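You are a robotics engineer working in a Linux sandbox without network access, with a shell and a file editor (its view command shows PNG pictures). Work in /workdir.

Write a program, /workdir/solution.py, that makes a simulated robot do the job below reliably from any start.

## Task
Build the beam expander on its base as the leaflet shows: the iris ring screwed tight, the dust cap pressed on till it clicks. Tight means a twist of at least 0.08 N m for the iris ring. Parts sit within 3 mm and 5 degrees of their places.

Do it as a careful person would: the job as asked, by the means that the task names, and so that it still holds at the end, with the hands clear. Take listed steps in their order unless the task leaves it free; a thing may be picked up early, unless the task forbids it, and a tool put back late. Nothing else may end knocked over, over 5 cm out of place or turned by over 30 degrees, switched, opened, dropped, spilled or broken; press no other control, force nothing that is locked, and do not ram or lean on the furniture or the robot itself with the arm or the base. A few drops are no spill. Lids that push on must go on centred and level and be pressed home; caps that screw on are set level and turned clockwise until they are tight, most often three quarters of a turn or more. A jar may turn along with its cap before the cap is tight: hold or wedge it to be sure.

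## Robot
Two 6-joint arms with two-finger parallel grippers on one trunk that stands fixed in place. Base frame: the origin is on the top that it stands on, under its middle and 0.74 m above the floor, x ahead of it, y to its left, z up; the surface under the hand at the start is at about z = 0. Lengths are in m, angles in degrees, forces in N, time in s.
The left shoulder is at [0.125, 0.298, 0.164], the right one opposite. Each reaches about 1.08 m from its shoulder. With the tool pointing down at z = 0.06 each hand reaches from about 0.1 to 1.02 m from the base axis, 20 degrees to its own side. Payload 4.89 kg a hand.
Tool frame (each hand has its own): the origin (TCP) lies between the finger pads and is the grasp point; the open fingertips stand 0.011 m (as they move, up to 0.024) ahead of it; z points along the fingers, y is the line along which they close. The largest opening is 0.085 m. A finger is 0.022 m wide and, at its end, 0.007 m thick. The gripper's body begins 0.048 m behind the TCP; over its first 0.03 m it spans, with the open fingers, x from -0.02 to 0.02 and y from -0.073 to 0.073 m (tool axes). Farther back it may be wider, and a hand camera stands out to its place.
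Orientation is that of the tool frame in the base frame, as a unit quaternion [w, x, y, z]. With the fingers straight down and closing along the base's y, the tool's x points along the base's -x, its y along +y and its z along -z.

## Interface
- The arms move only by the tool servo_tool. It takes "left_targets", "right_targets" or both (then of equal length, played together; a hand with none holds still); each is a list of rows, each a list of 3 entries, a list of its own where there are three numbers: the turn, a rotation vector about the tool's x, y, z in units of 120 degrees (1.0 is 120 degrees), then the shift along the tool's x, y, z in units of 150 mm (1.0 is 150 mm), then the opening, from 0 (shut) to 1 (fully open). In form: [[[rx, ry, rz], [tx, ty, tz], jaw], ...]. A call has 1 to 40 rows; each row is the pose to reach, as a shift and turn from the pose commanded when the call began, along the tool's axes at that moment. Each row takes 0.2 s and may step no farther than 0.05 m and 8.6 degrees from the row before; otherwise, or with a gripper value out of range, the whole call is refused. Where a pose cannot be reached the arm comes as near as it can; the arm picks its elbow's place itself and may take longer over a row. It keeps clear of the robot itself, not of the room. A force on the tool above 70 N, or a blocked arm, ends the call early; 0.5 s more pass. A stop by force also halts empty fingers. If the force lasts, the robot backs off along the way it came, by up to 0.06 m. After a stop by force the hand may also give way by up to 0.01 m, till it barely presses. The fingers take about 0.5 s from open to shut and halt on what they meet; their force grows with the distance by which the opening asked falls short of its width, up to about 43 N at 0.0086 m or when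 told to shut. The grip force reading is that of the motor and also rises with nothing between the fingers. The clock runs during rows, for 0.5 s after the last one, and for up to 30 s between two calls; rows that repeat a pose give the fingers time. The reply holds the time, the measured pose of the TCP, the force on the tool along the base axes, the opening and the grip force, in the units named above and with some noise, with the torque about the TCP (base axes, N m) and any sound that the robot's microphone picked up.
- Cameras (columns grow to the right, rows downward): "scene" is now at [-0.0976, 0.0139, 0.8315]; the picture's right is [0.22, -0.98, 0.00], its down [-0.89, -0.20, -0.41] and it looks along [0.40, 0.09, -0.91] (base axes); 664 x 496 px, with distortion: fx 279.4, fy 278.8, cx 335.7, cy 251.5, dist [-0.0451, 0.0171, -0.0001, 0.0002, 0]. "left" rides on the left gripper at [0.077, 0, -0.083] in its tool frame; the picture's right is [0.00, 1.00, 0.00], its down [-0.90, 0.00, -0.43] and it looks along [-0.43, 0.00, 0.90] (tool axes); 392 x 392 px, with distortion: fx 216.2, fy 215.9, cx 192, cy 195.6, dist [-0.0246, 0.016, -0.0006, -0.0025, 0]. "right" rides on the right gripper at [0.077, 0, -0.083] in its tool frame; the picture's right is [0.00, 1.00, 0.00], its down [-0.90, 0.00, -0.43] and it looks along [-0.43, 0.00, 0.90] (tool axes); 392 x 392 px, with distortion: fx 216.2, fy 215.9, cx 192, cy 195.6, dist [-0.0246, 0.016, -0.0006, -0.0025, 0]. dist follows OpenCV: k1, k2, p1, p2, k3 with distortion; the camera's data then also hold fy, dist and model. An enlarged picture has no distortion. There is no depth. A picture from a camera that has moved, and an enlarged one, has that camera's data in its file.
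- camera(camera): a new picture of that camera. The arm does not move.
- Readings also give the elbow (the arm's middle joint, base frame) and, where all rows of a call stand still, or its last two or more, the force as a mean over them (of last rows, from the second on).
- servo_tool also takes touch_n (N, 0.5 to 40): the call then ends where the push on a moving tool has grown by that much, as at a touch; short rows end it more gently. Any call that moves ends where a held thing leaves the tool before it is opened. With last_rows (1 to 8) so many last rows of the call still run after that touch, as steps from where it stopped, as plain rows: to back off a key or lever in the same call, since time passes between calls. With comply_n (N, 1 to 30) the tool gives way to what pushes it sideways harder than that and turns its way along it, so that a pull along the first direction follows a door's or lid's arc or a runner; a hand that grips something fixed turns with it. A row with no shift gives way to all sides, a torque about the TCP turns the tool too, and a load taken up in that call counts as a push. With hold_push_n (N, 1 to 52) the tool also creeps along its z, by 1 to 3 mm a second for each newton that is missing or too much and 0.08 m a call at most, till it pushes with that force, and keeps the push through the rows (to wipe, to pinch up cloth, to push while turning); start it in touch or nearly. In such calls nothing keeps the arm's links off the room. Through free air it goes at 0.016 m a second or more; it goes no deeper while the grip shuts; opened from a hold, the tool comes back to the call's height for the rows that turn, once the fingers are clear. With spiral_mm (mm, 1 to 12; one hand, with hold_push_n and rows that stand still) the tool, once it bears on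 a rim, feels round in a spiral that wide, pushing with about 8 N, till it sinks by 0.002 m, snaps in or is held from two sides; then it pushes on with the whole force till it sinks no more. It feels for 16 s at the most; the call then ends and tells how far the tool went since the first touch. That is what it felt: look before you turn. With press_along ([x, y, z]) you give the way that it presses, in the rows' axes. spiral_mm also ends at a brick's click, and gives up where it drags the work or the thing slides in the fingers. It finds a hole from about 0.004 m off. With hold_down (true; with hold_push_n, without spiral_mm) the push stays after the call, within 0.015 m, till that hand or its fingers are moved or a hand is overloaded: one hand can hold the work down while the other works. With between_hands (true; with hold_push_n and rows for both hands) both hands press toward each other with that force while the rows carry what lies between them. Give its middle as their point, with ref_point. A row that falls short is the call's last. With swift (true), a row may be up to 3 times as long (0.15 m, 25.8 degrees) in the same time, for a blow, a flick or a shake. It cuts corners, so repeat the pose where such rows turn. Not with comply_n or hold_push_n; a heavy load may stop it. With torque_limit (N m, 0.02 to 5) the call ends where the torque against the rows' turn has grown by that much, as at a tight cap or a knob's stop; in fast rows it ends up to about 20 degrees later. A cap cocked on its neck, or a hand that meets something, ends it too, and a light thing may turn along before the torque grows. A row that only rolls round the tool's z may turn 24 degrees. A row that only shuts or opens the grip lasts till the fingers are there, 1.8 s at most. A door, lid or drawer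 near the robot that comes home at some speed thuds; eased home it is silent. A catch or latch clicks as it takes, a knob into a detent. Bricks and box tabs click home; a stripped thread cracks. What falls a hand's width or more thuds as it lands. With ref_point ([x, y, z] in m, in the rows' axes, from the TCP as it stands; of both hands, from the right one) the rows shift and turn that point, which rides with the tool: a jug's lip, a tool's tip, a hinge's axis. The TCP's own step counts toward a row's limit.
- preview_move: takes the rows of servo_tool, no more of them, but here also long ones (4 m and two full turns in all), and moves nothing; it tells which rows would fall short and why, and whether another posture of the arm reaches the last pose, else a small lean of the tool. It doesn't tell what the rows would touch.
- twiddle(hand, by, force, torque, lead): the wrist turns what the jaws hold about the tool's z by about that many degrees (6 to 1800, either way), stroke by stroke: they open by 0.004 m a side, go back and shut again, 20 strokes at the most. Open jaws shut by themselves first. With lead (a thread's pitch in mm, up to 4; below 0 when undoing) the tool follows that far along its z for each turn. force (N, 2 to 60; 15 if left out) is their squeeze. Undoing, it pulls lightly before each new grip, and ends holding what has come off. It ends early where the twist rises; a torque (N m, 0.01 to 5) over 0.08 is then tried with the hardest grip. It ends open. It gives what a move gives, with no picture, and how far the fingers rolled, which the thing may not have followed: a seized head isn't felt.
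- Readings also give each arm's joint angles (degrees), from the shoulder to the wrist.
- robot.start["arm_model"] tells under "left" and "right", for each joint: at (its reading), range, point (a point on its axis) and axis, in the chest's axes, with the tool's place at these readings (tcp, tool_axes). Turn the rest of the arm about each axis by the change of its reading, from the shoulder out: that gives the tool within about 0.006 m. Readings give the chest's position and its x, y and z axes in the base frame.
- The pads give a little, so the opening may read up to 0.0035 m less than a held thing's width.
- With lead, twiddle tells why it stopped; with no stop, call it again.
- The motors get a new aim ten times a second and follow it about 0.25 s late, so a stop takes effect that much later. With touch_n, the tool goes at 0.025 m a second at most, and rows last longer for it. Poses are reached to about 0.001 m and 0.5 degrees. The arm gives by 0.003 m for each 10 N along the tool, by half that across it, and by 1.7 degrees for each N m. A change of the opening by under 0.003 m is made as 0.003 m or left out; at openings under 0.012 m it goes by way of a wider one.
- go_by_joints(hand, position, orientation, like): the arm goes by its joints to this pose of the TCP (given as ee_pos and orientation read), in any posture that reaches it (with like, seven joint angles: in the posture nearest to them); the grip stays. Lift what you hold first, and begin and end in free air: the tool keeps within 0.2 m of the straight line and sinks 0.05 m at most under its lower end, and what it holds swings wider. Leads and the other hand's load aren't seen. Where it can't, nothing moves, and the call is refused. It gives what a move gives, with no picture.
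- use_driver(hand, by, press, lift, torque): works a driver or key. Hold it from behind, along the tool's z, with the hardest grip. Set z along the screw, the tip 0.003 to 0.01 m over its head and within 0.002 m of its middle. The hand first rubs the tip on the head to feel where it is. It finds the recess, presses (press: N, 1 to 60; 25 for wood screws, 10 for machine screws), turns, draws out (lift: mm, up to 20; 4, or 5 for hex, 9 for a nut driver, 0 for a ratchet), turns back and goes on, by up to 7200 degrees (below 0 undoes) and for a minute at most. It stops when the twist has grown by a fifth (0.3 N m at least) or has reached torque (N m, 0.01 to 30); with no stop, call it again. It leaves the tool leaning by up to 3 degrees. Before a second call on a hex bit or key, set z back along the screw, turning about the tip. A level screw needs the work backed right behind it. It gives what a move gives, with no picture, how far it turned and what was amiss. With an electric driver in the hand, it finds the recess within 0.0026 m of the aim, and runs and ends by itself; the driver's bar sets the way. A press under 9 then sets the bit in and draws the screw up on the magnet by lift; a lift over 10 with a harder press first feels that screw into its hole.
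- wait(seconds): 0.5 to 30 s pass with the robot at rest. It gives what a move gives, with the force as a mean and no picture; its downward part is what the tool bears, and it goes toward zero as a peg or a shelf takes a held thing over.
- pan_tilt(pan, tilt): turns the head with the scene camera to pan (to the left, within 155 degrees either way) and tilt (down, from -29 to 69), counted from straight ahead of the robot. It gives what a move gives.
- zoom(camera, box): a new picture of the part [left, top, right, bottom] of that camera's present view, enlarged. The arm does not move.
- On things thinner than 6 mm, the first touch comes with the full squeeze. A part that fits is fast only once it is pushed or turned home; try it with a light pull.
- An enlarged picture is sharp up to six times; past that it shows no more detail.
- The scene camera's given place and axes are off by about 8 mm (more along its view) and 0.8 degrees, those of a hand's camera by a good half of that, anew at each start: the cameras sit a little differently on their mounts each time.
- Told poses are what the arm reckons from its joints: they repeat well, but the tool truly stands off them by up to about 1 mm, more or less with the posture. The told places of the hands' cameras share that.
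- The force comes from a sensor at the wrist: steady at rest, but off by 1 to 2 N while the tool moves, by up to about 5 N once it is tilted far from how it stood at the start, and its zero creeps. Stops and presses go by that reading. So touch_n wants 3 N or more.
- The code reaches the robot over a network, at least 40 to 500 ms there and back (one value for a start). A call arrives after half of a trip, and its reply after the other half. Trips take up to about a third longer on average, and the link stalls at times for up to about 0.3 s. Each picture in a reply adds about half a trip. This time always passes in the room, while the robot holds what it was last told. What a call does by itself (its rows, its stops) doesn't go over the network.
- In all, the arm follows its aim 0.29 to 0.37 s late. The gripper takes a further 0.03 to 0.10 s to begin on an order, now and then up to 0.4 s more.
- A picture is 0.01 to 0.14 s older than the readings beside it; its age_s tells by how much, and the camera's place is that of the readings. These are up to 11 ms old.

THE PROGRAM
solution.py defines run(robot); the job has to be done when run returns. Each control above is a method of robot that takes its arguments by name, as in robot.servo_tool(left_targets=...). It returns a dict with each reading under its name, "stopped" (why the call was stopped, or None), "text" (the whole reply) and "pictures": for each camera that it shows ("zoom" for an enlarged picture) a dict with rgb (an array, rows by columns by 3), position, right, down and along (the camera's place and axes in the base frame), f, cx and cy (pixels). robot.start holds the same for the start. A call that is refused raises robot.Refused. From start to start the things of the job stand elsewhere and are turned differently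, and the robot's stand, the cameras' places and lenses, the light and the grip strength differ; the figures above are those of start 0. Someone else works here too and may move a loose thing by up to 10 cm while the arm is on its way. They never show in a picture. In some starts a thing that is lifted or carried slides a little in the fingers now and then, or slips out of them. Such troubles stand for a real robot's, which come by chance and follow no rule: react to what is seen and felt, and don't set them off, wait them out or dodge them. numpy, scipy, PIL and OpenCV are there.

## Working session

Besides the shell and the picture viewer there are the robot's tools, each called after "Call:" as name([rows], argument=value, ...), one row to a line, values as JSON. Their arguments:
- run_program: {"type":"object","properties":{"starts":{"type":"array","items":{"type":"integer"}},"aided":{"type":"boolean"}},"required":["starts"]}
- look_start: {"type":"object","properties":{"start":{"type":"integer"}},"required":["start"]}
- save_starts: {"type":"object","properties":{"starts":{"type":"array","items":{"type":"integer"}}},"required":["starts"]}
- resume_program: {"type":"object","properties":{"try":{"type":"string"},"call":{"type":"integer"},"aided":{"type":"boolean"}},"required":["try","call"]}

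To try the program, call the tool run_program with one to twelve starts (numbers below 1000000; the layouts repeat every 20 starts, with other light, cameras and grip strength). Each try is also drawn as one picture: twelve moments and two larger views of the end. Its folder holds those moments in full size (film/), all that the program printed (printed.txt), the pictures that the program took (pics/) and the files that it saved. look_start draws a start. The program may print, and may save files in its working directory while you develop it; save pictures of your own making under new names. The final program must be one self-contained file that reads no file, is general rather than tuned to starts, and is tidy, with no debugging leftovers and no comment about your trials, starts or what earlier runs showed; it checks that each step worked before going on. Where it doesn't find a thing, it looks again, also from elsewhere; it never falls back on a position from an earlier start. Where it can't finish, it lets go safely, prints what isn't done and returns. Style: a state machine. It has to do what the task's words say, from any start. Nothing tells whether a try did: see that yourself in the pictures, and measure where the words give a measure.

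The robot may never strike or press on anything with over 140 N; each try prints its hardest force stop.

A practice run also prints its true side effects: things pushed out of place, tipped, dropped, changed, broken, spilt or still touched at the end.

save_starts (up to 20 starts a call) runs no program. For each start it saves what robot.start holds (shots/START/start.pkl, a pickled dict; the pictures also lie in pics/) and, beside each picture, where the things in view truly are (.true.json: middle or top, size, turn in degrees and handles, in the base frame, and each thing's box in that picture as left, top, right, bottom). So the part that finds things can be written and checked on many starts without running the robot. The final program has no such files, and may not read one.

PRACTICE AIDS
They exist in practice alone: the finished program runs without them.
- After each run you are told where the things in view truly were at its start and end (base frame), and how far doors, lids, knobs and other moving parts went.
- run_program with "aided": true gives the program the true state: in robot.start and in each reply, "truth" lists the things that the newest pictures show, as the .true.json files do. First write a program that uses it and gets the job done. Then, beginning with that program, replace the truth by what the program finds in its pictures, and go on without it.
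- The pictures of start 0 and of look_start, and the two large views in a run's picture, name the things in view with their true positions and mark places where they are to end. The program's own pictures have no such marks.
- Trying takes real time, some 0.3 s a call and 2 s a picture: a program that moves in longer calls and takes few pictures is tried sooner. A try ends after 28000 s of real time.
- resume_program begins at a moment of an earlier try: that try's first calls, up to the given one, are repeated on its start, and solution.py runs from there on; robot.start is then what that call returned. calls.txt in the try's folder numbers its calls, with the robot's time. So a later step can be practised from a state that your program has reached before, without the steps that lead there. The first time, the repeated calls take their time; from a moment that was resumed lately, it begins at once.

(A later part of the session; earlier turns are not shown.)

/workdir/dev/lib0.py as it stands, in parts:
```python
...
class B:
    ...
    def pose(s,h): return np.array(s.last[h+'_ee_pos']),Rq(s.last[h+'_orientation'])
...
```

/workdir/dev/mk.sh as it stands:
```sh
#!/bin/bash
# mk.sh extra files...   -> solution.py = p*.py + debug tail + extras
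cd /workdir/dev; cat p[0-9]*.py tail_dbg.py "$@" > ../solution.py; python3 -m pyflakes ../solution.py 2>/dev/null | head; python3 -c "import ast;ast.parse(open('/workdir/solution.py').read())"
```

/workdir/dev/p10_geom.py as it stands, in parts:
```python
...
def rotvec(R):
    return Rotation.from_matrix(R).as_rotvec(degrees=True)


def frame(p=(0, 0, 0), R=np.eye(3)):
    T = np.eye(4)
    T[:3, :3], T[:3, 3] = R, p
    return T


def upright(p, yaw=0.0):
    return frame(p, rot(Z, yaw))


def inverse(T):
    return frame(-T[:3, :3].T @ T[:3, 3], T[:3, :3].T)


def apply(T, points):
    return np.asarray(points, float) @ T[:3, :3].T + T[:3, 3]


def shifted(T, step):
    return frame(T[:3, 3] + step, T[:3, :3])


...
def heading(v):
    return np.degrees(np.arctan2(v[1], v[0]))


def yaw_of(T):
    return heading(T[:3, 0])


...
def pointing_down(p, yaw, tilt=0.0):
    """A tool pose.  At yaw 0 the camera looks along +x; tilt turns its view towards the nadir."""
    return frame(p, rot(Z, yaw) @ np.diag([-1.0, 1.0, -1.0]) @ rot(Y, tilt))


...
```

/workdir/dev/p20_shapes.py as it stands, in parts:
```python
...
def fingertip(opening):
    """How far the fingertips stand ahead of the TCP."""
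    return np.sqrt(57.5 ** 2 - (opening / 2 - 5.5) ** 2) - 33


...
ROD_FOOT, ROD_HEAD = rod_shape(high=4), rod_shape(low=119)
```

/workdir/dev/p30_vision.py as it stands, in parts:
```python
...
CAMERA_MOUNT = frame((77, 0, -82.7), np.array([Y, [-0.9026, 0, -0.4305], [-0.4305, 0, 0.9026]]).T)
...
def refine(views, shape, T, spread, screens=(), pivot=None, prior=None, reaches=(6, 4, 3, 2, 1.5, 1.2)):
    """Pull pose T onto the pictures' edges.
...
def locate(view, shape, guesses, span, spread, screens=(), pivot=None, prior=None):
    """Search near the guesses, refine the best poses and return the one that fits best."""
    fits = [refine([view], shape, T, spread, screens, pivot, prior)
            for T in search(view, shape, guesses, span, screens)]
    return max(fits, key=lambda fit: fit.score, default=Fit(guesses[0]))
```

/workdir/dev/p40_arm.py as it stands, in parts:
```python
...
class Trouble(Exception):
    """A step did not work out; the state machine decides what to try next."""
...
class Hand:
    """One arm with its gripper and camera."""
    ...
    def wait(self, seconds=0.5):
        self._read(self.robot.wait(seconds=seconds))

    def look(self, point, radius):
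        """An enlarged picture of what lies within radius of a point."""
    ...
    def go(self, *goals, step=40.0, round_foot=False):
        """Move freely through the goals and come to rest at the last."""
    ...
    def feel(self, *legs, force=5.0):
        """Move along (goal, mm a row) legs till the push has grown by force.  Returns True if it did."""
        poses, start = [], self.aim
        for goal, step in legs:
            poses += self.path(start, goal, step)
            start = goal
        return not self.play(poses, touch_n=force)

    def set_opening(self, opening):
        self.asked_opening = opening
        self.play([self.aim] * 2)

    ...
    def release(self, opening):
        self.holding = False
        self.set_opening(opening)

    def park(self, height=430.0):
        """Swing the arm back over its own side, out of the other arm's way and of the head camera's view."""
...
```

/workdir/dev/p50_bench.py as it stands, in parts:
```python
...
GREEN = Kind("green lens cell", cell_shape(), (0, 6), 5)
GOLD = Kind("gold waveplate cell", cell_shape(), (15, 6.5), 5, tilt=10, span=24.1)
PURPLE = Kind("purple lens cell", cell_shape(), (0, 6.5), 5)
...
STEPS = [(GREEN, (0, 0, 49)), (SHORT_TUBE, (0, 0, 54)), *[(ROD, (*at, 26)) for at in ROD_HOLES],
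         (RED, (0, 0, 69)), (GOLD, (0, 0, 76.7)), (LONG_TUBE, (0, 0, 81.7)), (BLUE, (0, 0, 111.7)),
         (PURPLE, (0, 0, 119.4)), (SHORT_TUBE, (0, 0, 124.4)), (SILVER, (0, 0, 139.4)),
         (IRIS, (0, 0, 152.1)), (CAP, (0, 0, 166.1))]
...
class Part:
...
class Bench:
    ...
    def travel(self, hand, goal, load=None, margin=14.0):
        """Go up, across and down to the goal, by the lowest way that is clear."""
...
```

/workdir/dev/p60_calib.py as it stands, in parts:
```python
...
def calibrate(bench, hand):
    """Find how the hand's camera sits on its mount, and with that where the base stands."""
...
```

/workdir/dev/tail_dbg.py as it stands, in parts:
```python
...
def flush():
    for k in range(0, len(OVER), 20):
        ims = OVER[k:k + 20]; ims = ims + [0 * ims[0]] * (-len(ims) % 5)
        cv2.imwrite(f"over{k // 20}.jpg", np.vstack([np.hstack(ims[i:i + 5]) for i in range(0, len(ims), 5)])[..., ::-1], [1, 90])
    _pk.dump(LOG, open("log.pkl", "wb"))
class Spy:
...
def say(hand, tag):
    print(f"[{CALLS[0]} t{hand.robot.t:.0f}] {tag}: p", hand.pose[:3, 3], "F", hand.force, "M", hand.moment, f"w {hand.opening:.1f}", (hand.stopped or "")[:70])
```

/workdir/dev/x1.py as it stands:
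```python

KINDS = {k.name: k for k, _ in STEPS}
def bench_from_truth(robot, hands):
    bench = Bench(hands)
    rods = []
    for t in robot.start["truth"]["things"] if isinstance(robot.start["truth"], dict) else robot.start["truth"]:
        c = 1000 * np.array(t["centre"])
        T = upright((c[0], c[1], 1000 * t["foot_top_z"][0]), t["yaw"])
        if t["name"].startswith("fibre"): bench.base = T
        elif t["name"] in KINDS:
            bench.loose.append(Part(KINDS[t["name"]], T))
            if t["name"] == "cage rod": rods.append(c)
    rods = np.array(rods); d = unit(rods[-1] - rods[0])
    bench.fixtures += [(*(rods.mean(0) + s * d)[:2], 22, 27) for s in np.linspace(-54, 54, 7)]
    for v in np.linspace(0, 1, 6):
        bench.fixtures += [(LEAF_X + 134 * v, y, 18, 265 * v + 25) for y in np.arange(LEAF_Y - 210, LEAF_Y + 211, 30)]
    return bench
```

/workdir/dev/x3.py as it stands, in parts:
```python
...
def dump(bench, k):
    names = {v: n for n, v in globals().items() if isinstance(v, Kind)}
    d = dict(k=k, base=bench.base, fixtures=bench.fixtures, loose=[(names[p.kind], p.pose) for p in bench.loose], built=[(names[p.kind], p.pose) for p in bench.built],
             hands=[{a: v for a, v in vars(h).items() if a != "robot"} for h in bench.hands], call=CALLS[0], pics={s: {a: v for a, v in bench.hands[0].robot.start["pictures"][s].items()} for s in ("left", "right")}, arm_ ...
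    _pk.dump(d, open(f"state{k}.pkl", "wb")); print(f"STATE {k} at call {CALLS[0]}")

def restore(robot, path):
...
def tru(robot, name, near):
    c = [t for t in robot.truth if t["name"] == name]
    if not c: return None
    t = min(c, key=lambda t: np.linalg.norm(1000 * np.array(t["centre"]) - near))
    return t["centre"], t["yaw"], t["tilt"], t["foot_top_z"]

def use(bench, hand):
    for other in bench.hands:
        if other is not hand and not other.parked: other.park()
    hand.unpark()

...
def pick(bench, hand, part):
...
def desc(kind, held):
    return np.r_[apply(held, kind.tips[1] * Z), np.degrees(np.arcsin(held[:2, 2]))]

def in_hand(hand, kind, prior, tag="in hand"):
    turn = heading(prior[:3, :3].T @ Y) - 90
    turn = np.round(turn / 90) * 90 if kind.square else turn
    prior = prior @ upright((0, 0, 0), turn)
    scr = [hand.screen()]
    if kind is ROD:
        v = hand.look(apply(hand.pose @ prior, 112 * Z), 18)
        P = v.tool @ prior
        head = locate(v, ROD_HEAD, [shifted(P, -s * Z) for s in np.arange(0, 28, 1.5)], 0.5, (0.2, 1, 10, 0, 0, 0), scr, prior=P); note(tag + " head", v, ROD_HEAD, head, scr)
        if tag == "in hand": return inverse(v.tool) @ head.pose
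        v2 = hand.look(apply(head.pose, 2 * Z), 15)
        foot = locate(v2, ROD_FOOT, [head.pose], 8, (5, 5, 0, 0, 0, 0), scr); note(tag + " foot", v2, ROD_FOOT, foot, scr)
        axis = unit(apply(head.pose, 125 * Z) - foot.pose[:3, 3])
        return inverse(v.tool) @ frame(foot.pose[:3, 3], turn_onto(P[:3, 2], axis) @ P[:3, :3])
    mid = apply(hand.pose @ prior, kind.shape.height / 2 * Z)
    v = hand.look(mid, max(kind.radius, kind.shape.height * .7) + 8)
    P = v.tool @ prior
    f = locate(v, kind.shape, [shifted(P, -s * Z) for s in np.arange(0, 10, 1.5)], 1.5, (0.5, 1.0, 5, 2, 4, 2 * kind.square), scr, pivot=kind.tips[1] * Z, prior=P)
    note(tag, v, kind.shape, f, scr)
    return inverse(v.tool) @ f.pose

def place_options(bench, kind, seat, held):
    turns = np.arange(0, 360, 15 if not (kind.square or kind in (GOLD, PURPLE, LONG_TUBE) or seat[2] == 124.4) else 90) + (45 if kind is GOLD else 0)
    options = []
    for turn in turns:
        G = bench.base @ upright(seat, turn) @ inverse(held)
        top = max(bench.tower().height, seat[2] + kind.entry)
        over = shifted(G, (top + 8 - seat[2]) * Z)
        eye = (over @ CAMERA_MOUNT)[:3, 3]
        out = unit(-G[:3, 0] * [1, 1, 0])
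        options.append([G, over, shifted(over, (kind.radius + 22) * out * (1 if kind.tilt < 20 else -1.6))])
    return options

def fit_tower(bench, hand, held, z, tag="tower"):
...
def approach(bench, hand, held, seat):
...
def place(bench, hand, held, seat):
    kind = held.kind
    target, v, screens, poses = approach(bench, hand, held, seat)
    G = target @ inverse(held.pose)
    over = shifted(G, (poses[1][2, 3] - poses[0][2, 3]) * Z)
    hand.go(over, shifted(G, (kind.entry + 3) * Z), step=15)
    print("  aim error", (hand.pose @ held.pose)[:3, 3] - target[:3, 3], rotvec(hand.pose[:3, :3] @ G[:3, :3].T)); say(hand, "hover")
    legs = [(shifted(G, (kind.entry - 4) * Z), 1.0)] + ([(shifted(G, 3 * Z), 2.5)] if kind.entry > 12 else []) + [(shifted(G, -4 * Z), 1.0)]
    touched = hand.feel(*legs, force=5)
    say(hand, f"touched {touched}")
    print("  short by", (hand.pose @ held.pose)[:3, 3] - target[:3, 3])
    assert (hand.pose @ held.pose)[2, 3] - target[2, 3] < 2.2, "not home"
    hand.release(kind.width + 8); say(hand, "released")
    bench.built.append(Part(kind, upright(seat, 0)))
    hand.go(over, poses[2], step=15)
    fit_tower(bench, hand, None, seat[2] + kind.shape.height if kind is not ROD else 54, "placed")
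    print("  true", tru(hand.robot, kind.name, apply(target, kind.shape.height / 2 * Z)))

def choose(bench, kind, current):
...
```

Call:
resume_program(try="013_start3", call=83, aided=true)

```text
start 3: the program crashed; ended at 190 s after 26 calls; force stops 0; side effects: none; picture: runs/014_start3/film.png
truly, at the start (base frame, m): fibre port base middle [0.277, -0.005, 0.027], turned 106.0 degrees; cage rod middle [0.373, 0.2, 0.067], turned -102.0 degrees; cage rod middle [0.365, 0.167, 0.067], turned -102.0 degrees; cage rod middle [0.358, 0.133, 0.067], turned -102.0 degrees; cage rod middle [0.351, 0.1, 0.067], turned -102.0 degrees; green lens cell middle [0.169, 0.078, 0.007], turned 119.0 degrees; short lens tube middle [0.248, 0.233, 0.008], turned -56.0 degrees; red cage plate middle [0.204, 0.139, 0.006], turned -7.0 degrees; gold waveplate cell middle [0.161, -0.072, 0.007], turned -58.0 degrees; long lens tube middle [0.402, -0.082, 0.015], turned -102.0 degrees; blue cage plate middle [0.27, -0.318, 0.006], turned -37.0 degrees; purple lens cell middle [0.189, -0.242, 0.007], turned -55.0 degrees; short lens tube middle [0.139, -0.122, 0.008], turned 84.0 degrees; silver end plate middle [0.393, 0.001, 0.01], turned -148.0 degrees; iris ring middle [0.347, -0.162, 0.011], turned 109.0 degrees; dust cap middle [0.292, -0.166, 0.007], turned -177.0 degrees
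truly, at the end (base frame, m): fibre port base middle [0.277, -0.005, 0.027], turned 106.0 degrees; cage rod middle [0.259, 0.005, 0.089], turned -134.0 degrees; cage rod middle [0.366, 0.167, 0.067], turned -102.0 degrees; cage rod middle [0.358, 0.133, 0.067], turned -102.0 degrees; cage rod middle [0.351, 0.1, 0.067], turned -102.0 degrees; green lens cell middle [0.278, -0.005, 0.056], turned 106.0 degrees; short lens tube middle [0.278, -0.005, 0.062], turned -74.0 degrees; red cage plate middle [0.204, 0.139, 0.006], turned -7.0 degrees; gold waveplate cell middle [0.161, -0.072, 0.007], turned -58.0 degrees; long lens tube middle [0.402, -0.082, 0.015], turned -102.0 degrees; blue cage plate middle [0.27, -0.318, 0.006], turned -37.0 degrees; purple lens cell middle [0.189, -0.242, 0.007], turned -55.0 degrees; short lens tube middle [0.139, -0.122, 0.008], turned 84.0 degrees; silver end plate middle [0.393, 0.001, 0.01], turned -148.0 degrees; iris ring middle [0.347, -0.162, 0.011], turned 109.0 degrees; dust cap middle [0.292, -0.166, 0.007], turned -177.0 degrees
pick cage rod right rating 19.6 yaw 78
  above [372.25 199.91   4.05] at [372.4  200.15   4.15] both [372.29 199.79   4.5 ] -102.0 true ([0.373, 0.2, 0.067], -102.0, 0, [0.004, 0.129])
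[90 t163] grip True: p [372.1 200.2 125.1] F [0.2 0.3 0.1] M [-0.09  0.    0.03] w 6.1 
[91 t165] lifted: p [371.8 200.1 168.2] F [ 0.6  0.5 -0.3] M [-0.07  0.07  0.02] w 6.1 
  in hand: before [ 0.31 -0.22 23.6   0.13 -0.1 ] after [ 0.32  0.17 23.61  0.13 -0.1 ]
place cage rod rating 20.0 yaw 46
[93 t168] at tower: p [276.3  22.7 198. ] F [ 0.1  1.  -0.3] M [-0.15  0.01  0.02] w 6.1 
  in hand again [ 0.28  0.1  23.59  0.22 -0.03]
  tower moved [-0.03 -0.13 -0.1 ] -0.02 score 0.84
  aim error [-0.62  0.2  31.22] [-0.    0.29  0.23]
[97 t170] hover: p [259.1   4.9 177.7] F [ 0.5  0.  -0.2] M [-0.01  0.06  0.02] w 6.1 
[98 t176] touched True: p [259.3   4.9 146.9] F [0.  0.4 0.8] M [-0.07 -0.03  0.03] w 6.1 stopped in row 23 (right hand): the force on the tool changed by as mu
  short by [-0.42  0.2   0.42]
[99 t177] released: p [259.3   4.9 146.8] F [-0.3  0.4  0.4] M [-0.05 -0.05  0.04] w 14.1 
  tower moved [-0.28  0.24  0.17] -0.01 score 0.82
  true ([0.259, 0.005, 0.089], -134.0, 0, [0.026, 0.151])
STATE 3 at call 101
pick cage rod right rating 19.5 yaw 78
  above [365.14 166.65   4.04] at [365.02 166.84   4.11] both [365.01 166.6    4.34] -102.0 true ([0.365, 0.167, 0.067], -102.0, 0, [0.004, 0.129])
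[108 t188] grip True: p [365.2 166.3 126.1] F [0.  0.8 0.1] M [-0.12  0.01  0.03] w 6.1 
Traceback (most recent call last):
  File "solution.py", line 1106, in run
    held = pick(bench, current, part)
  File "solution.py", line 991, in pick
    hand.go(shifted(hand.aim, lift * Z), step=10)
    ~~~~~~~^^^^^^^^^^^^^^^^^^^^^^^^^^^^^^^^^^^^^^
  File "solution.py", line 620, in go
    if not self.play(poses + poses[-1:]):
           ~~~~~~~~~^^^^^^^^^^^^^^^^^^^^
  File "solution.py", line 596, in play
    raise Dropped("the part slipped out of the fingers")
<run_path>.Dropped: the part slipped out of the fingers
```

```bash
cd /workdir/dev; cat >> x3.py <<'E'

def do_step(bench, k, placer=None):
    kind, seat = STEPS[k]
    current = next(h for h in bench.hands if not h.parked)
    current, part = choose(bench, kind, current)
    use(bench, current)
    for _ in range(3):
        try:
            held = pick(bench, current, part); break
        except Dropped as e:
            say(current, "DROPPED"); current.set_opening(kind.width + 14)
    (placer or place)(bench, current, held, seat)
    dump(bench, k + 1)
E
cat > x4.py <<'E'
def run(robot):
    robot = Spy(robot)
    bench, k0 = restore(robot, "/workdir/runs/014_start3/state3.pkl")
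    try:
        for k in range(k0, 7): do_step(bench, k)
    finally:
        flush()
E
./mk.sh x1.py x3.py x4.py
```

```text
(no output)
```

Call:
resume_program(try="014_start3", call=101, aided=true)

```text
start 3: the program crashed; ended at 282 s after 64 calls; force stops 0; side effects: none; picture: runs/015_start3/film.png
truly, at the start (base frame, m): fibre port base middle [0.277, -0.005, 0.027], turned 106.0 degrees; cage rod middle [0.373, 0.2, 0.067], turned -102.0 degrees; cage rod middle [0.365, 0.167, 0.067], turned -102.0 degrees; cage rod middle [0.358, 0.133, 0.067], turned -102.0 degrees; cage rod middle [0.351, 0.1, 0.067], turned -102.0 degrees; green lens cell middle [0.169, 0.078, 0.007], turned 119.0 degrees; short lens tube middle [0.248, 0.233, 0.008], turned -56.0 degrees; red cage plate middle [0.204, 0.139, 0.006], turned -7.0 degrees; gold waveplate cell middle [0.161, -0.072, 0.007], turned -58.0 degrees; long lens tube middle [0.402, -0.082, 0.015], turned -102.0 degrees; blue cage plate middle [0.27, -0.318, 0.006], turned -37.0 degrees; purple lens cell middle [0.189, -0.242, 0.007], turned -55.0 degrees; short lens tube middle [0.139, -0.122, 0.008], turned 84.0 degrees; silver end plate middle [0.393, 0.001, 0.01], turned -148.0 degrees; iris ring middle [0.347, -0.162, 0.011], turned 109.0 degrees; dust cap middle [0.292, -0.166, 0.007], turned -177.0 degrees
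truly, at the end (base frame, m): fibre port base middle [0.277, -0.005, 0.027], turned 106.0 degrees; cage rod middle [0.259, 0.005, 0.089], turned -134.0 degrees; cage rod middle [0.267, -0.024, 0.089], turned -73.0 degrees; cage rod middle [0.296, -0.016, 0.089], turned -164.0 degrees; cage rod middle [0.288, 0.013, 0.089], turned -89.0 degrees; green lens cell middle [0.278, -0.005, 0.056], turned 106.0 degrees; short lens tube middle [0.278, -0.005, 0.062], turned -74.0 degrees; red cage plate middle [0.214, 0.122, 0.006], turned -5.0 degrees; gold waveplate cell middle [0.161, -0.072, 0.007], turned -58.0 degrees; long lens tube middle [0.402, -0.082, 0.015], turned -102.0 degrees; blue cage plate middle [0.27, -0.318, 0.006], turned -37.0 degrees; purple lens cell middle [0.189, -0.242, 0.007], turned -55.0 degrees; short lens tube middle [0.139, -0.122, 0.008], turned 84.0 degrees; silver end plate middle [0.393, 0.001, 0.01], turned -148.0 degrees; iris ring middle [0.347, -0.162, 0.011], turned 109.0 degrees; dust cap middle [0.292, -0.166, 0.007], turned -177.0 degrees
2  1.1 -0.2] M [-0.15 -0.05  0.02] w 6.1 
  in hand again [ 0.16  0.12 24.79  0.22 -0.08]
  tower moved [-0.46 -0.18  0.  ] -0.02 score 0.79
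  aim error [-0.12  0.42 31.05] [-0.02 -0.05 -0.27]
[151 t256] hover: p [287.2  13.8 179. ] F [-0.3  0.4 -0.5] M [-0.06 -0.04  0.03] w 6.1 
[152 t261] touched True: p [287.6  14.1 147.9] F [0.2 0.2 0.6] M [-0.01 -0.01  0.03] w 6.1 stopped in row 24 (right hand): the force on the tool changed by as mu
  short by [ 0.28  0.72 -0.05]
[153 t262] released: p [287.6  14.1 147.9] F [0.2 0.  0.3] M [0.   0.01 0.03] w 14.1 
  tower moved [ 0.24  0.18 -0.15] 0.03 score 0.77
  true ([0.288, 0.013, 0.089], -89.0, 0, [0.026, 0.151])
STATE 6 at call 155
pick red cage plate right rating 18.8 yaw -7
  above [203.68 139.36   0.21] at [203.65 139.28   0.01] both [203.67 139.32   0.08] -6.9 true ([0.204, 0.139, 0.006], -7.0, 0, [0.0, 0.013])
[162 t277] grip True: p [220.2 137.   25.8] F [ 0.1 -0.9 -2.8] M [ 0.16  0.31 -0.04] w 40.5 
[163 t278] lifted: p [220.4 137.2  51.6] F [ 0.  -0.7 -3.7] M [ 0.17  0.36 -0.07] w 40.5 
  in hand: before [ 1.07  0.46 23.26 43.2  -0.04] after [ 1.1   0.07 23.55 42.69 -0.02]
place red cage plate rating 19.7 yaw 17
Traceback (most recent call last):
  File "solution.py", line 1114, in run
    for k in range(k0, 7): do_step(bench, k)
                           ~~~~~~~^^^^^^^^^^
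  File "solution.py", line 1108, in do_step
    (placer or place)(bench, current, held, seat)
    ~~~~~~~~~~~~~~~~~^^^^^^^^^^^^^^^^^^^^^^^^^^^^
  File "solution.py", line 1069, in place
    target, v, screens, poses = approach(bench, hand, held, seat)
                                ~~~~~~~~^^^^^^^^^^^^^^^^^^^^^^^^^
  File "solution.py", line 1050, in approach
    bench.travel(hand, poses[2], held, margin=7)
    ~~~~~~~~~~~~^^^^^^^^^^^^^^^^^^^^^^^^^^^^^^^^
  File "solution.py", line 791, in travel
    hand.go(*goals or [goal], step=30 if load else 42, round_foot=round_foot)
    ~~~~~~~^^^^^^^^^^^^^^^^^^^^^^^^^^^^^^^^^^^^^^^^^^^^^^^^^^^^^^^^^^^^^^^^^^
  File "solution.py", line 620, in go
    if not self.play(poses + poses[-1:]):
           ~~~~~~~~~^^^^^^^^^^^^^^^^^^^^
  File "solution.py", line 596, in play
    raise Dropped("the part slipped out of the fingers")
<run_path>.Dropped: the part slipped out of the fingers
```

```bash
cd /workdir/dev; python3 - <<'E'
s=open('x3.py').read()
s=s.replace('say(current, "DROPPED");','say(current, "DROPPED"); print(current.text);')
open('x3.py','w').write(s)
E
cat > x4.py <<'E'
def run(robot):
    robot = Spy(robot)
    bench, k0 = restore(robot, "/workdir/runs/015_start3/state6.pkl")
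    try:
        for k in range(k0, 7): do_step(bench, k)
    except Dropped:
        print([h.text for h in bench.hands if not h.parked])
    finally:
        flush()
E
./mk.sh x1.py x3.py x4.py; grep -n "DROP\|again" ../runs/015_start3/printed.txt; tail -4 ../runs/015_start3/calls.txt
```

```text
8:  in hand again [-0.23  0.06 24.71 -0.18  0.01]
25:  in hand again [ 0.56  0.1  24.89 -0.21 -0.07]
42:  in hand again [ 0.16  0.12 24.79  0.22 -0.08]
162 277.0 s servo_tool
163 278.5 s servo_tool
164 278.6 s zoom
165 281.5 s servo_tool
```

Call:
resume_program(try="015_start3", call=155, aided=true)

```text
start 3: the program ran to its end; ended at 301 s after 18 calls; force stops 0; side effects: none; picture: runs/016_start3/film.png
truly, at the start (base frame, m): fibre port base middle [0.277, -0.005, 0.027], turned 106.0 degrees; cage rod middle [0.373, 0.2, 0.067], turned -102.0 degrees; cage rod middle [0.365, 0.167, 0.067], turned -102.0 degrees; cage rod middle [0.358, 0.133, 0.067], turned -102.0 degrees; cage rod middle [0.351, 0.1, 0.067], turned -102.0 degrees; green lens cell middle [0.169, 0.078, 0.007], turned 119.0 degrees; short lens tube middle [0.248, 0.233, 0.008], turned -56.0 degrees; red cage plate middle [0.204, 0.139, 0.006], turned -7.0 degrees; gold waveplate cell middle [0.161, -0.072, 0.007], turned -58.0 degrees; long lens tube middle [0.402, -0.082, 0.015], turned -102.0 degrees; blue cage plate middle [0.27, -0.318, 0.006], turned -37.0 degrees; purple lens cell middle [0.189, -0.242, 0.007], turned -55.0 degrees; short lens tube middle [0.139, -0.122, 0.008], turned 84.0 degrees; silver end plate middle [0.393, 0.001, 0.01], turned -148.0 degrees; iris ring middle [0.347, -0.162, 0.011], turned 109.0 degrees; dust cap middle [0.292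, -0.166, 0.007], turned -177.0 degrees
truly, at the end (base frame, m): fibre port base middle [0.277, -0.005, 0.027], turned 106.0 degrees; cage rod middle [0.259, 0.005, 0.089], turned -134.0 degrees; cage rod middle [0.268, -0.024, 0.089], turned -73.0 degrees; cage rod middle [0.296, -0.015, 0.089], turned -164.0 degrees; cage rod middle [0.288, 0.013, 0.089], turned -89.0 degrees; green lens cell middle [0.278, -0.005, 0.056], turned 106.0 degrees; red cage plate middle [0.278, -0.005, 0.075], turned 16.0 degrees; gold waveplate cell middle [0.161, -0.072, 0.007], turned -58.0 degrees; long lens tube middle [0.402, -0.082, 0.015], turned -102.0 degrees; blue cage plate middle [0.27, -0.318, 0.006], turned -37.0 degrees; purple lens cell middle [0.189, -0.242, 0.007], turned -55.0 degrees; short lens tube middle [0.139, -0.122, 0.008], turned 84.0 degrees; iris ring middle [0.347, -0.162, 0.011], turned 109.0 degrees; dust cap middle [0.292, -0.166, 0.007], turned -177.0 degrees; rod stand middle [0.362, 0.15, 0.013], turned -102.0 degrees; expander leaflet middle [0.543, -0.008, 0.133], turned -87.0 degrees
pick red cage plate right rating 18.8 yaw -7
  above [203.77 139.46   0.2 ] at [203.57 139.3    0.11] both [203.66 139.36   0.26] -6.9 true ([0.204, 0.139, 0.006], -7.0, 0, [0.0, 0.013])
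[162 t277] grip True: p [220.8 137.   26.5] F [ 0.4 -0.7 -2.8] M [ 0.18  0.36 -0.05] w 40.5 
[163 t278] lifted: p [220.8 137.1  51.4] F [ 0.  -0.7 -3.2] M [ 0.16  0.31 -0.07] w 40.5 
  in hand: before [ 1.22  0.44 23.77 43.03  0.04] after [ 1.15  0.06 24.24 42.48  0.02]
place red cage plate rating 19.7 yaw 16
[165 t283] at tower: p [218.1 -23.5 185.1] F [ 0.3 -0.9 -3.8] M [ 0.04  0.38 -0.08] w 40.5 
  in hand again [ 1.11  0.05 24.26 43.09  0.01]
  tower moved [ 0.18 -0.53 -0.07] 0.13 score 0.73
  rod tips off [ 0.1   0.14 -0.    0.55 -0.12  0.24 -0.    0.55  0.   -0.   -0.    0.    0.   -0.   -0.    0.  ]
  aim error [-0.1   0.38 84.64] [-0.03  0.07  0.03]
[168 t286] hover: p [294.1  -0.5 180. ] F [-0.2 -1.4 -3.7] M [ 0.09  0.3  -0.1 ] w 40.5 
[170 t296] touched True: p [294.5  -0.4  95.6] F [ 0.4 -1.  -2.8] M [ 0.06  0.34 -0.08] w 40.5 stopped in row 4 (right hand): the force on the tool changed by as muc
  short by [0.3  0.48 0.24]
[171 t297] released: p [294.4  -0.4  95.5] F [ 0.1 -1.1 -3.3] M [ 0.05  0.35 -0.08] w 49.2 
  tower moved [0.12 0.44 0.44] 0.04 score 0.83
  true ([0.278, -0.005, 0.075], 16.0, 0, [0.069, 0.082])
STATE 7 at call 173
```

```bash
cd /workdir/dev; sed -i 's/cell_shape(), (15, 6.5), 5, tilt=10, span=24.1)/cell_shape(), (15, 6.5), 5, tilt=12, span=24.0)/' p50_bench.py
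python3 - <<'E'
s=open('x3.py').read()
s=s.replace("    hand.go(over, shifted(G, (kind.entry + 3) * Z), step=15)\n","""    hand.go(over)
    if hand.feel((shifted(G, (kind.entry + 3) * Z), 3.0), force=4): say(hand, "TOUCH on the way"); print((hand.pose @ held.pose)[:3, 3] - target[:3, 3]); hand.look(apply(hand.pose, 0 * Z), 60); raise Trouble("x")
    if kind is GOLD: print("  in hand low", desc(kind, in_hand(hand, kind, held.pose, "low")))
""")
open('x3.py','w').write(s)
E
cat > x4.py <<'E'
def run(robot):
    robot = Spy(robot)
    bench, k0 = restore(robot, "/workdir/runs/016_start3/state7.pkl")
    try:
        for k in range(k0, 8): do_step(bench, k)
    except Dropped:
        print([h.text for h in bench.hands if not h.parked])
    finally:
        flush()
E
./mk.sh x1.py x3.py x4.py
```

```text
(no output)
```

Call:
resume_program(try="016_start3", call=173, aided=true)

```text
start 3: the program ran to its end; ended at 334 s after 19 calls; force stops 0; side effects: none; picture: runs/017_start3/film.png
truly, at the start (base frame, m): fibre port base middle [0.277, -0.005, 0.027], turned 106.0 degrees; cage rod middle [0.373, 0.2, 0.067], turned -102.0 degrees; cage rod middle [0.365, 0.167, 0.067], turned -102.0 degrees; cage rod middle [0.358, 0.133, 0.067], turned -102.0 degrees; cage rod middle [0.351, 0.1, 0.067], turned -102.0 degrees; green lens cell middle [0.169, 0.078, 0.007], turned 119.0 degrees; short lens tube middle [0.248, 0.233, 0.008], turned -56.0 degrees; red cage plate middle [0.204, 0.139, 0.006], turned -7.0 degrees; gold waveplate cell middle [0.161, -0.072, 0.007], turned -58.0 degrees; long lens tube middle [0.402, -0.082, 0.015], turned -102.0 degrees; blue cage plate middle [0.27, -0.318, 0.006], turned -37.0 degrees;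 purple lens cell middle [0.189, -0.242, 0.007], turned -55.0 degrees; short lens tube middle [0.139, -0.122, 0.008], turned 84.0 degrees; silver end plate middle [0.393, 0.001, 0.01], turned -148.0 degrees; iris ring middle [0.347, -0.162, 0.011], turned 109.0 degrees; dust cap middle [0.292, -0.166, 0.007], turned -177.0 degrees
truly, at the end (base frame, m): fibre port base middle [0.277, -0.005, 0.027], turned 106.0 degrees; cage rod middle [0.259, 0.005, 0.089], turned -134.0 degrees; cage rod middle [0.267, -0.024, 0.089], turned -73.0 degrees; cage rod middle [0.296, -0.016, 0.089], turned -164.0 degrees; cage rod middle [0.288, 0.013, 0.089], turned -88.0 degrees; green lens cell middle [0.278, -0.005, 0.056], turned 106.0 degrees; short lens tube middle [0.278, -0.005, 0.062], turned -74.0 degrees; red cage plate middle [0.208, 0.137, 0.006], turned -7.0 degrees; gold waveplate cell middle [0.161, -0.078, 0.007], turned -40.0 degrees; long lens tube middle [0.402, -0.082, 0.015], turned -102.0 degrees; blue cage plate middle [0.27, -0.318, 0.006], turned -37.0 degrees; purple lens cell middle [0.189, -0.242, 0.007], turned -55.0 degrees; short lens tube middle [0.139, -0.122, 0.008], turned 84.0 degrees; silver end plate middle [0.393, 0.001, 0.01], turned -148.0 degrees; iris ring middle [0.347, -0.162, 0.011], turned 109.0 degrees; dust cap middle [0.292, -0.166, 0.007], turned -177.0 degrees
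pick gold waveplate cell right rating 18.9 yaw -268
  above [160.59 -71.97   0.02] at [160.61 -71.99   0.32] both [160.6  -71.99   0.3 ] -58.0 true ([0.161, -0.072, 0.007], -58.0, 0, [0.0, 0.014])
[180 t312] grip False: p [159.8 -52.3  27.4] F [ 0.5 -0.1 -0.2] M [-0.01  0.04  0.01] w 19.2 
[181 t314] lifted: p [159.7 -52.5  51.8] F [ 0.3  0.1 -0.3] M [-0.04  0.01  0.01] w 19.2 
  in hand: before [14.95 -0.1  24.11 11.9  -0.33] after [12.8   0.13 36.57 10.31 -0.47]
place gold waveplate cell rating 19.8 yaw 62
[183 t318] at tower: p [303.2  41.1 197.4] F [ 0.3 -0.2  0.1] M [0.01 0.02 0.03] w 19.2 
  in hand again [11.6  -0.28 43.38 13.01 -0.46]
  tower moved [-0.5  -0.16 -0.09] -0.15 score 0.55
  in hand low [10.43  0.32 53.51 15.72  2.16]
  aim error [0.01 0.   6.15] [ 0.04 -0.03 -0.1 ]
[188 t326] hover: p [286.7  13.2 129.3] F [-0.1  0.1  0.1] M [-0.03 -0.03  0.04] w 19.2 
[189 t329] touched False: p [287.   13.2 117.2] F [-0.1  0.4 -0.1] M [-0.05 -0.02  0.04] w 19.2 
  short by [ 0.31  0.   -5.95]
[190 t330] released: p [287.   13.3 117.2] F [-0.2  0.4  0.2] M [-0.04 -0.04  0.05] w 32.5 
  tower moved [-0.15 -0.19 -0.06] 0.01 score 0.56
  true ([0.161, -0.078, 0.007], -40.0, 0, [0.0, 0.014])
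STATE 8 at call 192
```

```bash
cd /workdir/dev; sed -i 's/cell_shape(), (15, 6.5), 5, tilt=12, span=24.0)/cell_shape(), (0, 10), 5)/' p50_bench.py
sed -i 's/ + (45 if kind is GOLD else 0)//' x3.py
cat > x4.py <<'E'
LEAF_X, LEAF_Y = 478, 89
def run(robot):
    robot = Spy(robot)
    hands = [Hand(robot, "right"), Hand(robot, "left")]
    bench = bench_from_truth(robot, hands)
    try:
        for h in hands: h.park()
        for h in hands[::-1]:
            use(bench, h); calibrate(bench, h); say(h, "calibrated")
            print(bench.base[:3, 3], yaw_of(bench.base), h.mount[:3, 3], rotvec(CAMERA_MOUNT[:3, :3].T @ h.mount[:3, :3]))
        dump(bench, 0)
        for k in range(7): do_step(bench, k)
        hand = next(h for h in hands if not h.parked)
        for opening in (25.4, 30.5, 36):
            yaw = yaw_of(bench.base) + 90 * np.round((heading(bench.base[:3, 3] - hand.foot) - yaw_of(bench.base)) / 90)
            hand.asked_opening = opening
            G = pointing_down(bench.base[:3, 3] + (160 + fingertip(opening)) * Z, yaw)
            bench.travel(hand, G, margin=5)
            t = hand.feel((shifted(G, -70 * Z), 1.5), force=4)
            say(hand, f"probe {t} tips at {hand.pose[2, 3] - fingertip(hand.opening):.1f}")
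            hand.look(hand.pose[:3, 3], 70)
            hand.go(G, step=10)
    except Dropped:
        print([h.text for h in bench.hands if not h.parked])
    finally:
        flush()
E
./mk.sh x1.py x3.py x4.py
```

```text
(no output)
```

Call:
run_program(starts=[18], aided=true)

```text
start 18: the program crashed; ended at 235 s after 120 calls; force stops 0; side effects: exp rod1 is still touched; picture: runs/018_start18/film.png
truly, at the start (base frame, m): fibre port base middle [0.28, 0.045, 0.027], turned -20.0 degrees; cage rod middle [0.371, 0.257, 0.067], turned -86.0 degrees; cage rod middle [0.373, 0.223, 0.067], turned -86.0 degrees; cage rod middle [0.376, 0.189, 0.067], turned -86.0 degrees; cage rod middle [0.378, 0.156, 0.067], turned -86.0 degrees; green lens cell middle [0.298, -0.24, 0.007], turned -107.0 degrees; red cage plate middle [0.399, -0.074, 0.006], turned 105.0 degrees; gold waveplate cell middle [0.226, -0.156, 0.007], turned -147.0 degrees; long lens tube middle [0.532, -0.21, 0.015], turned 79.0 degrees; blue cage plate middle [0.214, -0.268, 0.006], turned 14.0 degrees; purple lens cell middle [0.326, -0.16, 0.007], turned 30.0 degrees; short lens tube middle [0.301, 0.174, 0.008], turned -66.0 degrees; silver end plate middle [0.174, 0.205, 0.01], turned -124.0 degrees; iris ring middle [0.385, -0.268, 0.011], turned -80.0 degrees; dust cap middle [0.112, 0.009, 0.007], turned 3.0 degrees; expander leaflet middle [0.578, 0.089, 0.133], turned -91.0 degrees
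truly, at the end (base frame, m): fibre port base middle [0.28, 0.045, 0.027], turned -20.0 degrees; cage rod middle [0.299, 0.054, 0.089], turned -124.0 degrees; cage rod middle [0.275, 0.066, 0.117], turned 161.0 degrees; cage rod middle [0.376, 0.189, 0.067], turned -86.0 degrees; cage rod middle [0.378, 0.156, 0.067], turned -86.0 degrees; green lens cell middle [0.28, 0.045, 0.056], turned -65.0 degrees; short lens tube middle [0.283, 0.416, 0.008], turned -109.0 degrees; red cage plate middle [0.399, -0.074, 0.006], turned 105.0 degrees; gold waveplate cell middle [0.226, -0.156, 0.007], turned -147.0 degrees; long lens tube middle [0.532, -0.21, 0.015], turned 79.0 degrees; blue cage plate middle [0.214, -0.268, 0.006], turned 14.0 degrees; purple lens cell middle [0.326, -0.16, 0.007], turned 30.0 degrees; short lens tube middle [0.281, 0.045, 0.062], turned -139.0 degrees; silver end plate middle [0.174, 0.205, 0.01], turned -124.0 degrees; iris ring middle [0.385, -0.268, 0.011], turned -80.0 degrees; dust cap middle [0.112, 0.009, 0.007], turned 3.0 degrees
-0.24 -0.  ]
place cage rod rating 19.9 yaw 55
[95 t189] at tower: p [313.6  74.2 198. ] F [0.4 0.2 0.2] M [-0.01  0.06  0.01] w 5.9 
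  in hand again [-0.55  0.1  24.06 -0.16 -0.08]
  tower moved [0.04 0.19 0.03] 0.0 score 0.75
  aim error [-0.39  0.89 31.29] [ 0.22  0.06 -0.05]
[100 t194] hover: p [298.8  54.1 178.5] F [ 0.6 -0.2  0.6] M [0.02 0.07 0.01] w 5.9 
[101 t199] touched True: p [299.1  53.8 147.5] F [ 0.3 -0.5  0.9] M [0.03 0.05 0.03] w 5.9 stopped in row 23 (right hand): the force on the tool changed by as mu
  short by [0.02 0.38 0.28]
[102 t200] released: p [299.1  53.8 147.5] F [ 0.5 -0.4  0.6] M [0.05 0.06 0.04] w 14.1 
  tower moved [ 0.06  0.18 -0.03] 0.03 score 0.75
  true ([0.299, 0.054, 0.089], -124.0, 0, [0.026, 0.151])
STATE 3 at call 104
pick cage rod right rating 19.3 yaw -266
  above [373.19 223.48   4.05] at [373.46 223.49   4.13] both [373.43 223.44   4.18] -86.0 true ([0.373, 0.223, 0.067], -86.0, 0, [0.004, 0.129])
[111 t214] grip True: p [373.4 223.4 125.2] F [0.3 0.3 1. ] M [-0.07  0.02  0.02] w 5.9 
[112 t216] lifted: p [372.9 222.9 168.5] F [ 0.1 -0.1 -0.6] M [-0.02 -0.01  0.01] w 5.9 
  in hand: before [-0.04 -0.05 24.02 -0.    0.04] after [-0.03  0.05 24.04 -0.    0.04]
place cage rod rating 15.8 yaw -20
[114 t222] at tower: p [295.3  56.8 280.1] F [ 0.2 -0.3  0.1] M [0.04 0.02 0.02] w 5.9 
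  in hand again [ 0.73 -1.21 24.16 -1.55  2.6 ]
  tower moved [ 0.51 -0.32 -0.09] 0.02 score 0.71
  aim error [-0.04  0.1  31.16] [-0.    0.02  0.24]
[119 t232] hover: p [271.8  64.4 178.4] F [0.4 0.  0.8] M [-0.01  0.04  0.01] w 5.9 
[120 t235] touched True: p [272.1  64.8 175.2] F [-0.1  0.2  0.9] M [-0.04 -0.01  0.01] w 5.9 stopped in row 7 (right hand): the force on the tool changed by as muc
  short by [ 0.26  0.5  27.96]
Traceback (most recent call last):
  File "solution.py", line 1123, in run
    for k in range(7): do_step(bench, k)
                       ~~~~~~~^^^^^^^^^^
  File "solution.py", line 1110, in do_step
    (placer or place)(bench, current, held, seat)
    ~~~~~~~~~~~~~~~~~^^^^^^^^^^^^^^^^^^^^^^^^^^^^
  File "solution.py", line 1080, in place
    assert (hand.pose @ held.pose)[2, 3] - target[2, 3] < 2.2, "not home"
           ^^^^^^^^^^^^^^^^^^^^^^^^^^^^^^^^^^^^^^^^^^^^^^^^^^
AssertionError: not home
```

```bash
cd /workdir/dev; python3 - <<'E'
s=open('x3.py').read()
s=s.replace("foot = locate(v2, ROD_FOOT, [head.pose], 8, (5, 5, 0, 0, 0, 0), scr)","foot = refine([v2], ROD_FOOT, head.pose, (1, .3, 0, 0, 0, 0), scr)")
open('x3.py','w').write(s)
s=open('x4.py').read()
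a=s.index("    hands = [Hand"); b=s.index("        hand = next(")
s=s[:a]+'''    bench, k0 = restore(robot, "/workdir/runs/018_start18/state3.pkl"); hands = bench.hands
    try:
        for k in range(k0, 7): do_step(bench, k)
'''+s[b:]
open('x4.py','w').write(s)
E
./mk.sh x1.py x3.py x4.py; head -8 ../runs/018_start18/printed.txt | cut -c1-200
```

```text
[25 t59] calibrated: p [298.4  51.6 113.5] F [-0.1  0.4 -0.4] M [-0.07 -0.03 -0.01] w 85.1 
[279.95  44.93  -0.21] -19.870242490501248 [ 78.38   3.59 -91.33] [0.26 0.08 0.27]
[49 t116] calibrated: p [263.7  56.7 114.2] F [0.5 0.6 0.4] M [-0.07  0.07  0.01] w 85.1 
[280.05  45.1    0.06] -19.773263875280758 [ 74.91  -3.77 -77.98] [-0.2  -0.08  0.34]
STATE 0 at call 49
pick green lens cell right rating 20.0 yaw 13
  above [ 298.62 -239.95    0.05] at [ 298.58 -240.09    0.46] both [ 298.57 -240.05    0.46] -107.0 true ([0.298, -0.24, 0.007], -107.0, 0, [0.0, 0.014])
[56 t128] grip True: p [ 298.9 -240.    30.6] F [0.4 0.  0.8] M [0.01 0.05 0.02] w 25.3 
```

Call:
resume_program(try="018_start18", call=104, aided=true)

```text
start 18: the program ran to its end; ended at 407 s after 91 calls; force stops 0; side effects: none; picture: runs/019_start18/film.png
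truly, at the start (base frame, m): fibre port base middle [0.28, 0.045, 0.027], turned -20.0 degrees; cage rod middle [0.371, 0.257, 0.067], turned -86.0 degrees; cage rod middle [0.373, 0.223, 0.067], turned -86.0 degrees; cage rod middle [0.376, 0.189, 0.067], turned -86.0 degrees; cage rod middle [0.378, 0.156, 0.067], turned -86.0 degrees; green lens cell middle [0.298, -0.24, 0.007], turned -107.0 degrees; red cage plate middle [0.399, -0.074, 0.006], turned 105.0 degrees; gold waveplate cell middle [0.226, -0.156, 0.007], turned -147.0 degrees; long lens tube middle [0.532, -0.21, 0.015], turned 79.0 degrees; blue cage plate middle [0.214, -0.268, 0.006], turned 14.0 degrees; purple lens cell middle [0.326, -0.16, 0.007], turned 30.0 degrees; short lens tube middle [0.301, 0.174, 0.008], turned -66.0 degrees; silver end plate middle [0.174, 0.205, 0.01], turned -124.0 degrees; iris ring middle [0.385, -0.268, 0.011], turned -80.0 degrees; dust cap middle [0.112, 0.009, 0.007], turned 3.0 degrees; expander leaflet middle [0.578, 0.089, 0.133], turned -91.0 degrees
truly, at the end (base frame, m): fibre port base middle [0.28, 0.045, 0.027], turned -20.0 degrees; cage rod middle [0.299, 0.054, 0.089], turned -123.0 degrees; cage rod middle [0.271, 0.064, 0.089], turned -17.0 degrees; cage rod middle [0.261, 0.036, 0.089], turned -110.0 degrees; cage rod middle [0.289, 0.026, 0.089], turned -110.0 degrees; green lens cell middle [0.28, 0.045, 0.056], turned -65.0 degrees; short lens tube middle [0.283, 0.416, 0.008], turned -109.0 degrees; red cage plate middle [0.28, 0.045, 0.075], turned -20.0 degrees; gold waveplate cell middle [0.226, -0.156, 0.007], turned -147.0 degrees; long lens tube middle [0.532, -0.21, 0.015], turned 79.0 degrees; blue cage plate middle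 [0.214, -0.268, 0.006], turned 14.0 degrees; purple lens cell middle [0.326, -0.16, 0.007], turned 30.0 degrees; short lens tube middle [0.28, 0.045, 0.062], turned -140.0 degrees; silver end plate middle [0.174, 0.205, 0.01], turned -124.0 degrees; iris ring middle [0.385, -0.268, 0.011], turned -80.0 degrees; dust cap middle [0.112, 0.009, 0.007], turned 3.0 degrees
 [-0.07  0.02  0.01] w 5.5 
  in hand again [ 0.11  0.12 24.79 -0.07 -0.1 ]
  tower moved [ 0.07 -0.19  0.01] -0.03 score 0.76
  aim error [-0.61  0.38 31.01] [ 0.12  0.36 -0.02]
[157 t307] hover: p [289.6  26.  178.9] F [-0.2 -0.8  0.3] M [ 0.11 -0.05  0.02] w 5.5 
[158 t312] touched True: p [289.7  26.3 148. ] F [ 0.5 -0.2  1.2] M [-0.05  0.06  0.03] w 5.5 stopped in row 22 (right hand): the force on the tool changed by as mu
  short by [-0.45  0.44  0.11]
[159 t314] released: p [289.5  26.2 147.9] F [0.  0.  0.9] M [-0.02  0.    0.02] w 14.1 
  tower moved [ 0.22  0.26 -0.14] -0.02 score 0.73
  true ([0.289, 0.026, 0.089], -110.0, 0, [0.026, 0.151])
STATE 6 at call 161
pick red cage plate right rating 17.3 yaw -165
  above [399.26 -74.59   0.35] at [399.21 -74.28   0.34] both [399.22 -74.39   0.39] 105.2 true ([0.399, -0.074, 0.006], 105.0, 0, [0.0, 0.013])
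[169 t334] grip True: p [382.3 -78.9  26.3] F [-0.1  1.3  1.9] M [-0.27  0.14 -0.08] w 40.5 
[170 t335] lifted: p [382.4 -78.9  51.6] F [-0.8  1.6  0.8] M [-0.28 -0.01 -0.13] w 40.5 
  in hand: before [ 1.56 -0.13 23.68 43.17 -0.05] after [ 1.45  0.01 24.1  43.35 -0.01]
place red cage plate rating 19.8 yaw 70
[172 t342] at tower: p [259.8 -12.2 184.7] F [-1.9 -2.6  0.5] M [ 0.38 -0.29  0.08] w 40.5 
  in hand again [ 1.42  0.02 24.08 43.3  -0.17]
  tower moved [-0.07  0.13 -0.16] -0.08 score 0.68
  rod tips off [-0.   -0.   -0.    0.    0.   -0.   -0.    0.    0.01 -0.24 -0.    0.93 -0.22 -0.17 -0.    0.51]
  aim error [ 0.16 -0.01 84.49] [ 0.17 -0.08 -0.03]
[176 t346] hover: p [286.5  61.9 179.4] F [-2.2 -2.9  1.3] M [ 0.48 -0.35  0.11] w 40.5 
[178 t356] touched True: p [286.6  62.   95.3] F [-2.2 -3.3  2.8] M [ 0.48 -0.31  0.07] w 40.5 stopped in row 3 (right hand): the force on the tool changed by as muc
  short by [0.29 0.05 0.41]
[179 t358] released: p [286.6  62.   95.3] F [-2.1 -2.8  1.9] M [ 0.47 -0.34  0.1 ] w 49.3 
  tower moved [0.   0.14 0.47] -0.12 score 0.71
  true ([0.281, 0.045, 0.075], -20.0, 0, [0.069, 0.082])
STATE 7 at call 181
[183 t374] probe True tips at 102.9: p [280.1  45.3 127. ] F [-0.4 -1.3 -0.4] M [ 0.06 -0.01  0.04] w 25.3 stopped in row 40 (right hand): the force on the tool changed by as mu
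[188 t389] probe True tips at 99.0: p [280.8  45.5 122.7] F [ 0.3 -0.6  0.7] M [0.06 0.04 0.02] w 30.4 stopped in row 4 (right hand): the force on the tool changed by as muc
[193 t404] probe False tips at 91.9: p [280.4  45.9 115. ] F [ 0.  -0.4  2.7] M [ 0.1  -0.01  0.01] w 36.3
```

```bash
cd /workdir/dev; sed -i 's/GOLD = Kind("gold waveplate cell", cell_shape(), (0, 10), 5)/GOLD = Kind("gold waveplate cell", cell_shape(), (0, 9.5), 5)/' p50_bench.py
cat >> x3.py <<'E'

def place_gold(bench, hand, held, seat, off=(0, 0, 0)):
    kind = held.kind
    target, v, screens, poses = approach(bench, hand, held, seat)
    G = target @ inverse(held.pose) @ frame(off)
    over = shifted(G, (poses[1][2, 3] - poses[0][2, 3]) * Z)
    hand.go(over)
    low = shifted(G, (104.5 + fingertip(25.4) - G[2, 3]) * Z)
    t = hand.feel((low, 3.0), force=4); say(hand, f"low {t}")
    hand.wait(0.5); say(hand, "rest")
    print("  in hand low", desc(kind, in_hand(hand, kind, held.pose, "low")))
    print("  aim error", (hand.pose @ held.pose)[:3, 3] - target[:3, 3], rotvec(hand.pose[:3, :3] @ G[:3, :3].T))
    hand.release(kind.width + 4); say(hand, "released"); print(hand.text[-200:])
    bench.built.append(Part(kind, upright(seat, 0)))
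    hand.go(over, poses[2], step=15)
    fit_tower(bench, hand, None, seat[2] + kind.shape.height, "placed")
    print("  true", tru(hand.robot, kind.name, apply(target, kind.shape.height / 2 * Z)))
E
cat > x4.py <<'E'
def run(robot):
    robot = Spy(robot)
    bench, k0 = restore(robot, "/workdir/runs/019_start18/state7.pkl"); hands = bench.hands
    try:
        do_step(bench, 7, place_gold)
        for k in range(8, 13): do_step(bench, k)
    except Dropped:
        print([h.text for h in bench.hands if not h.parked])
    finally:
        flush()
E
./mk.sh x1.py x3.py x4.py
```

```text
(no output)
```

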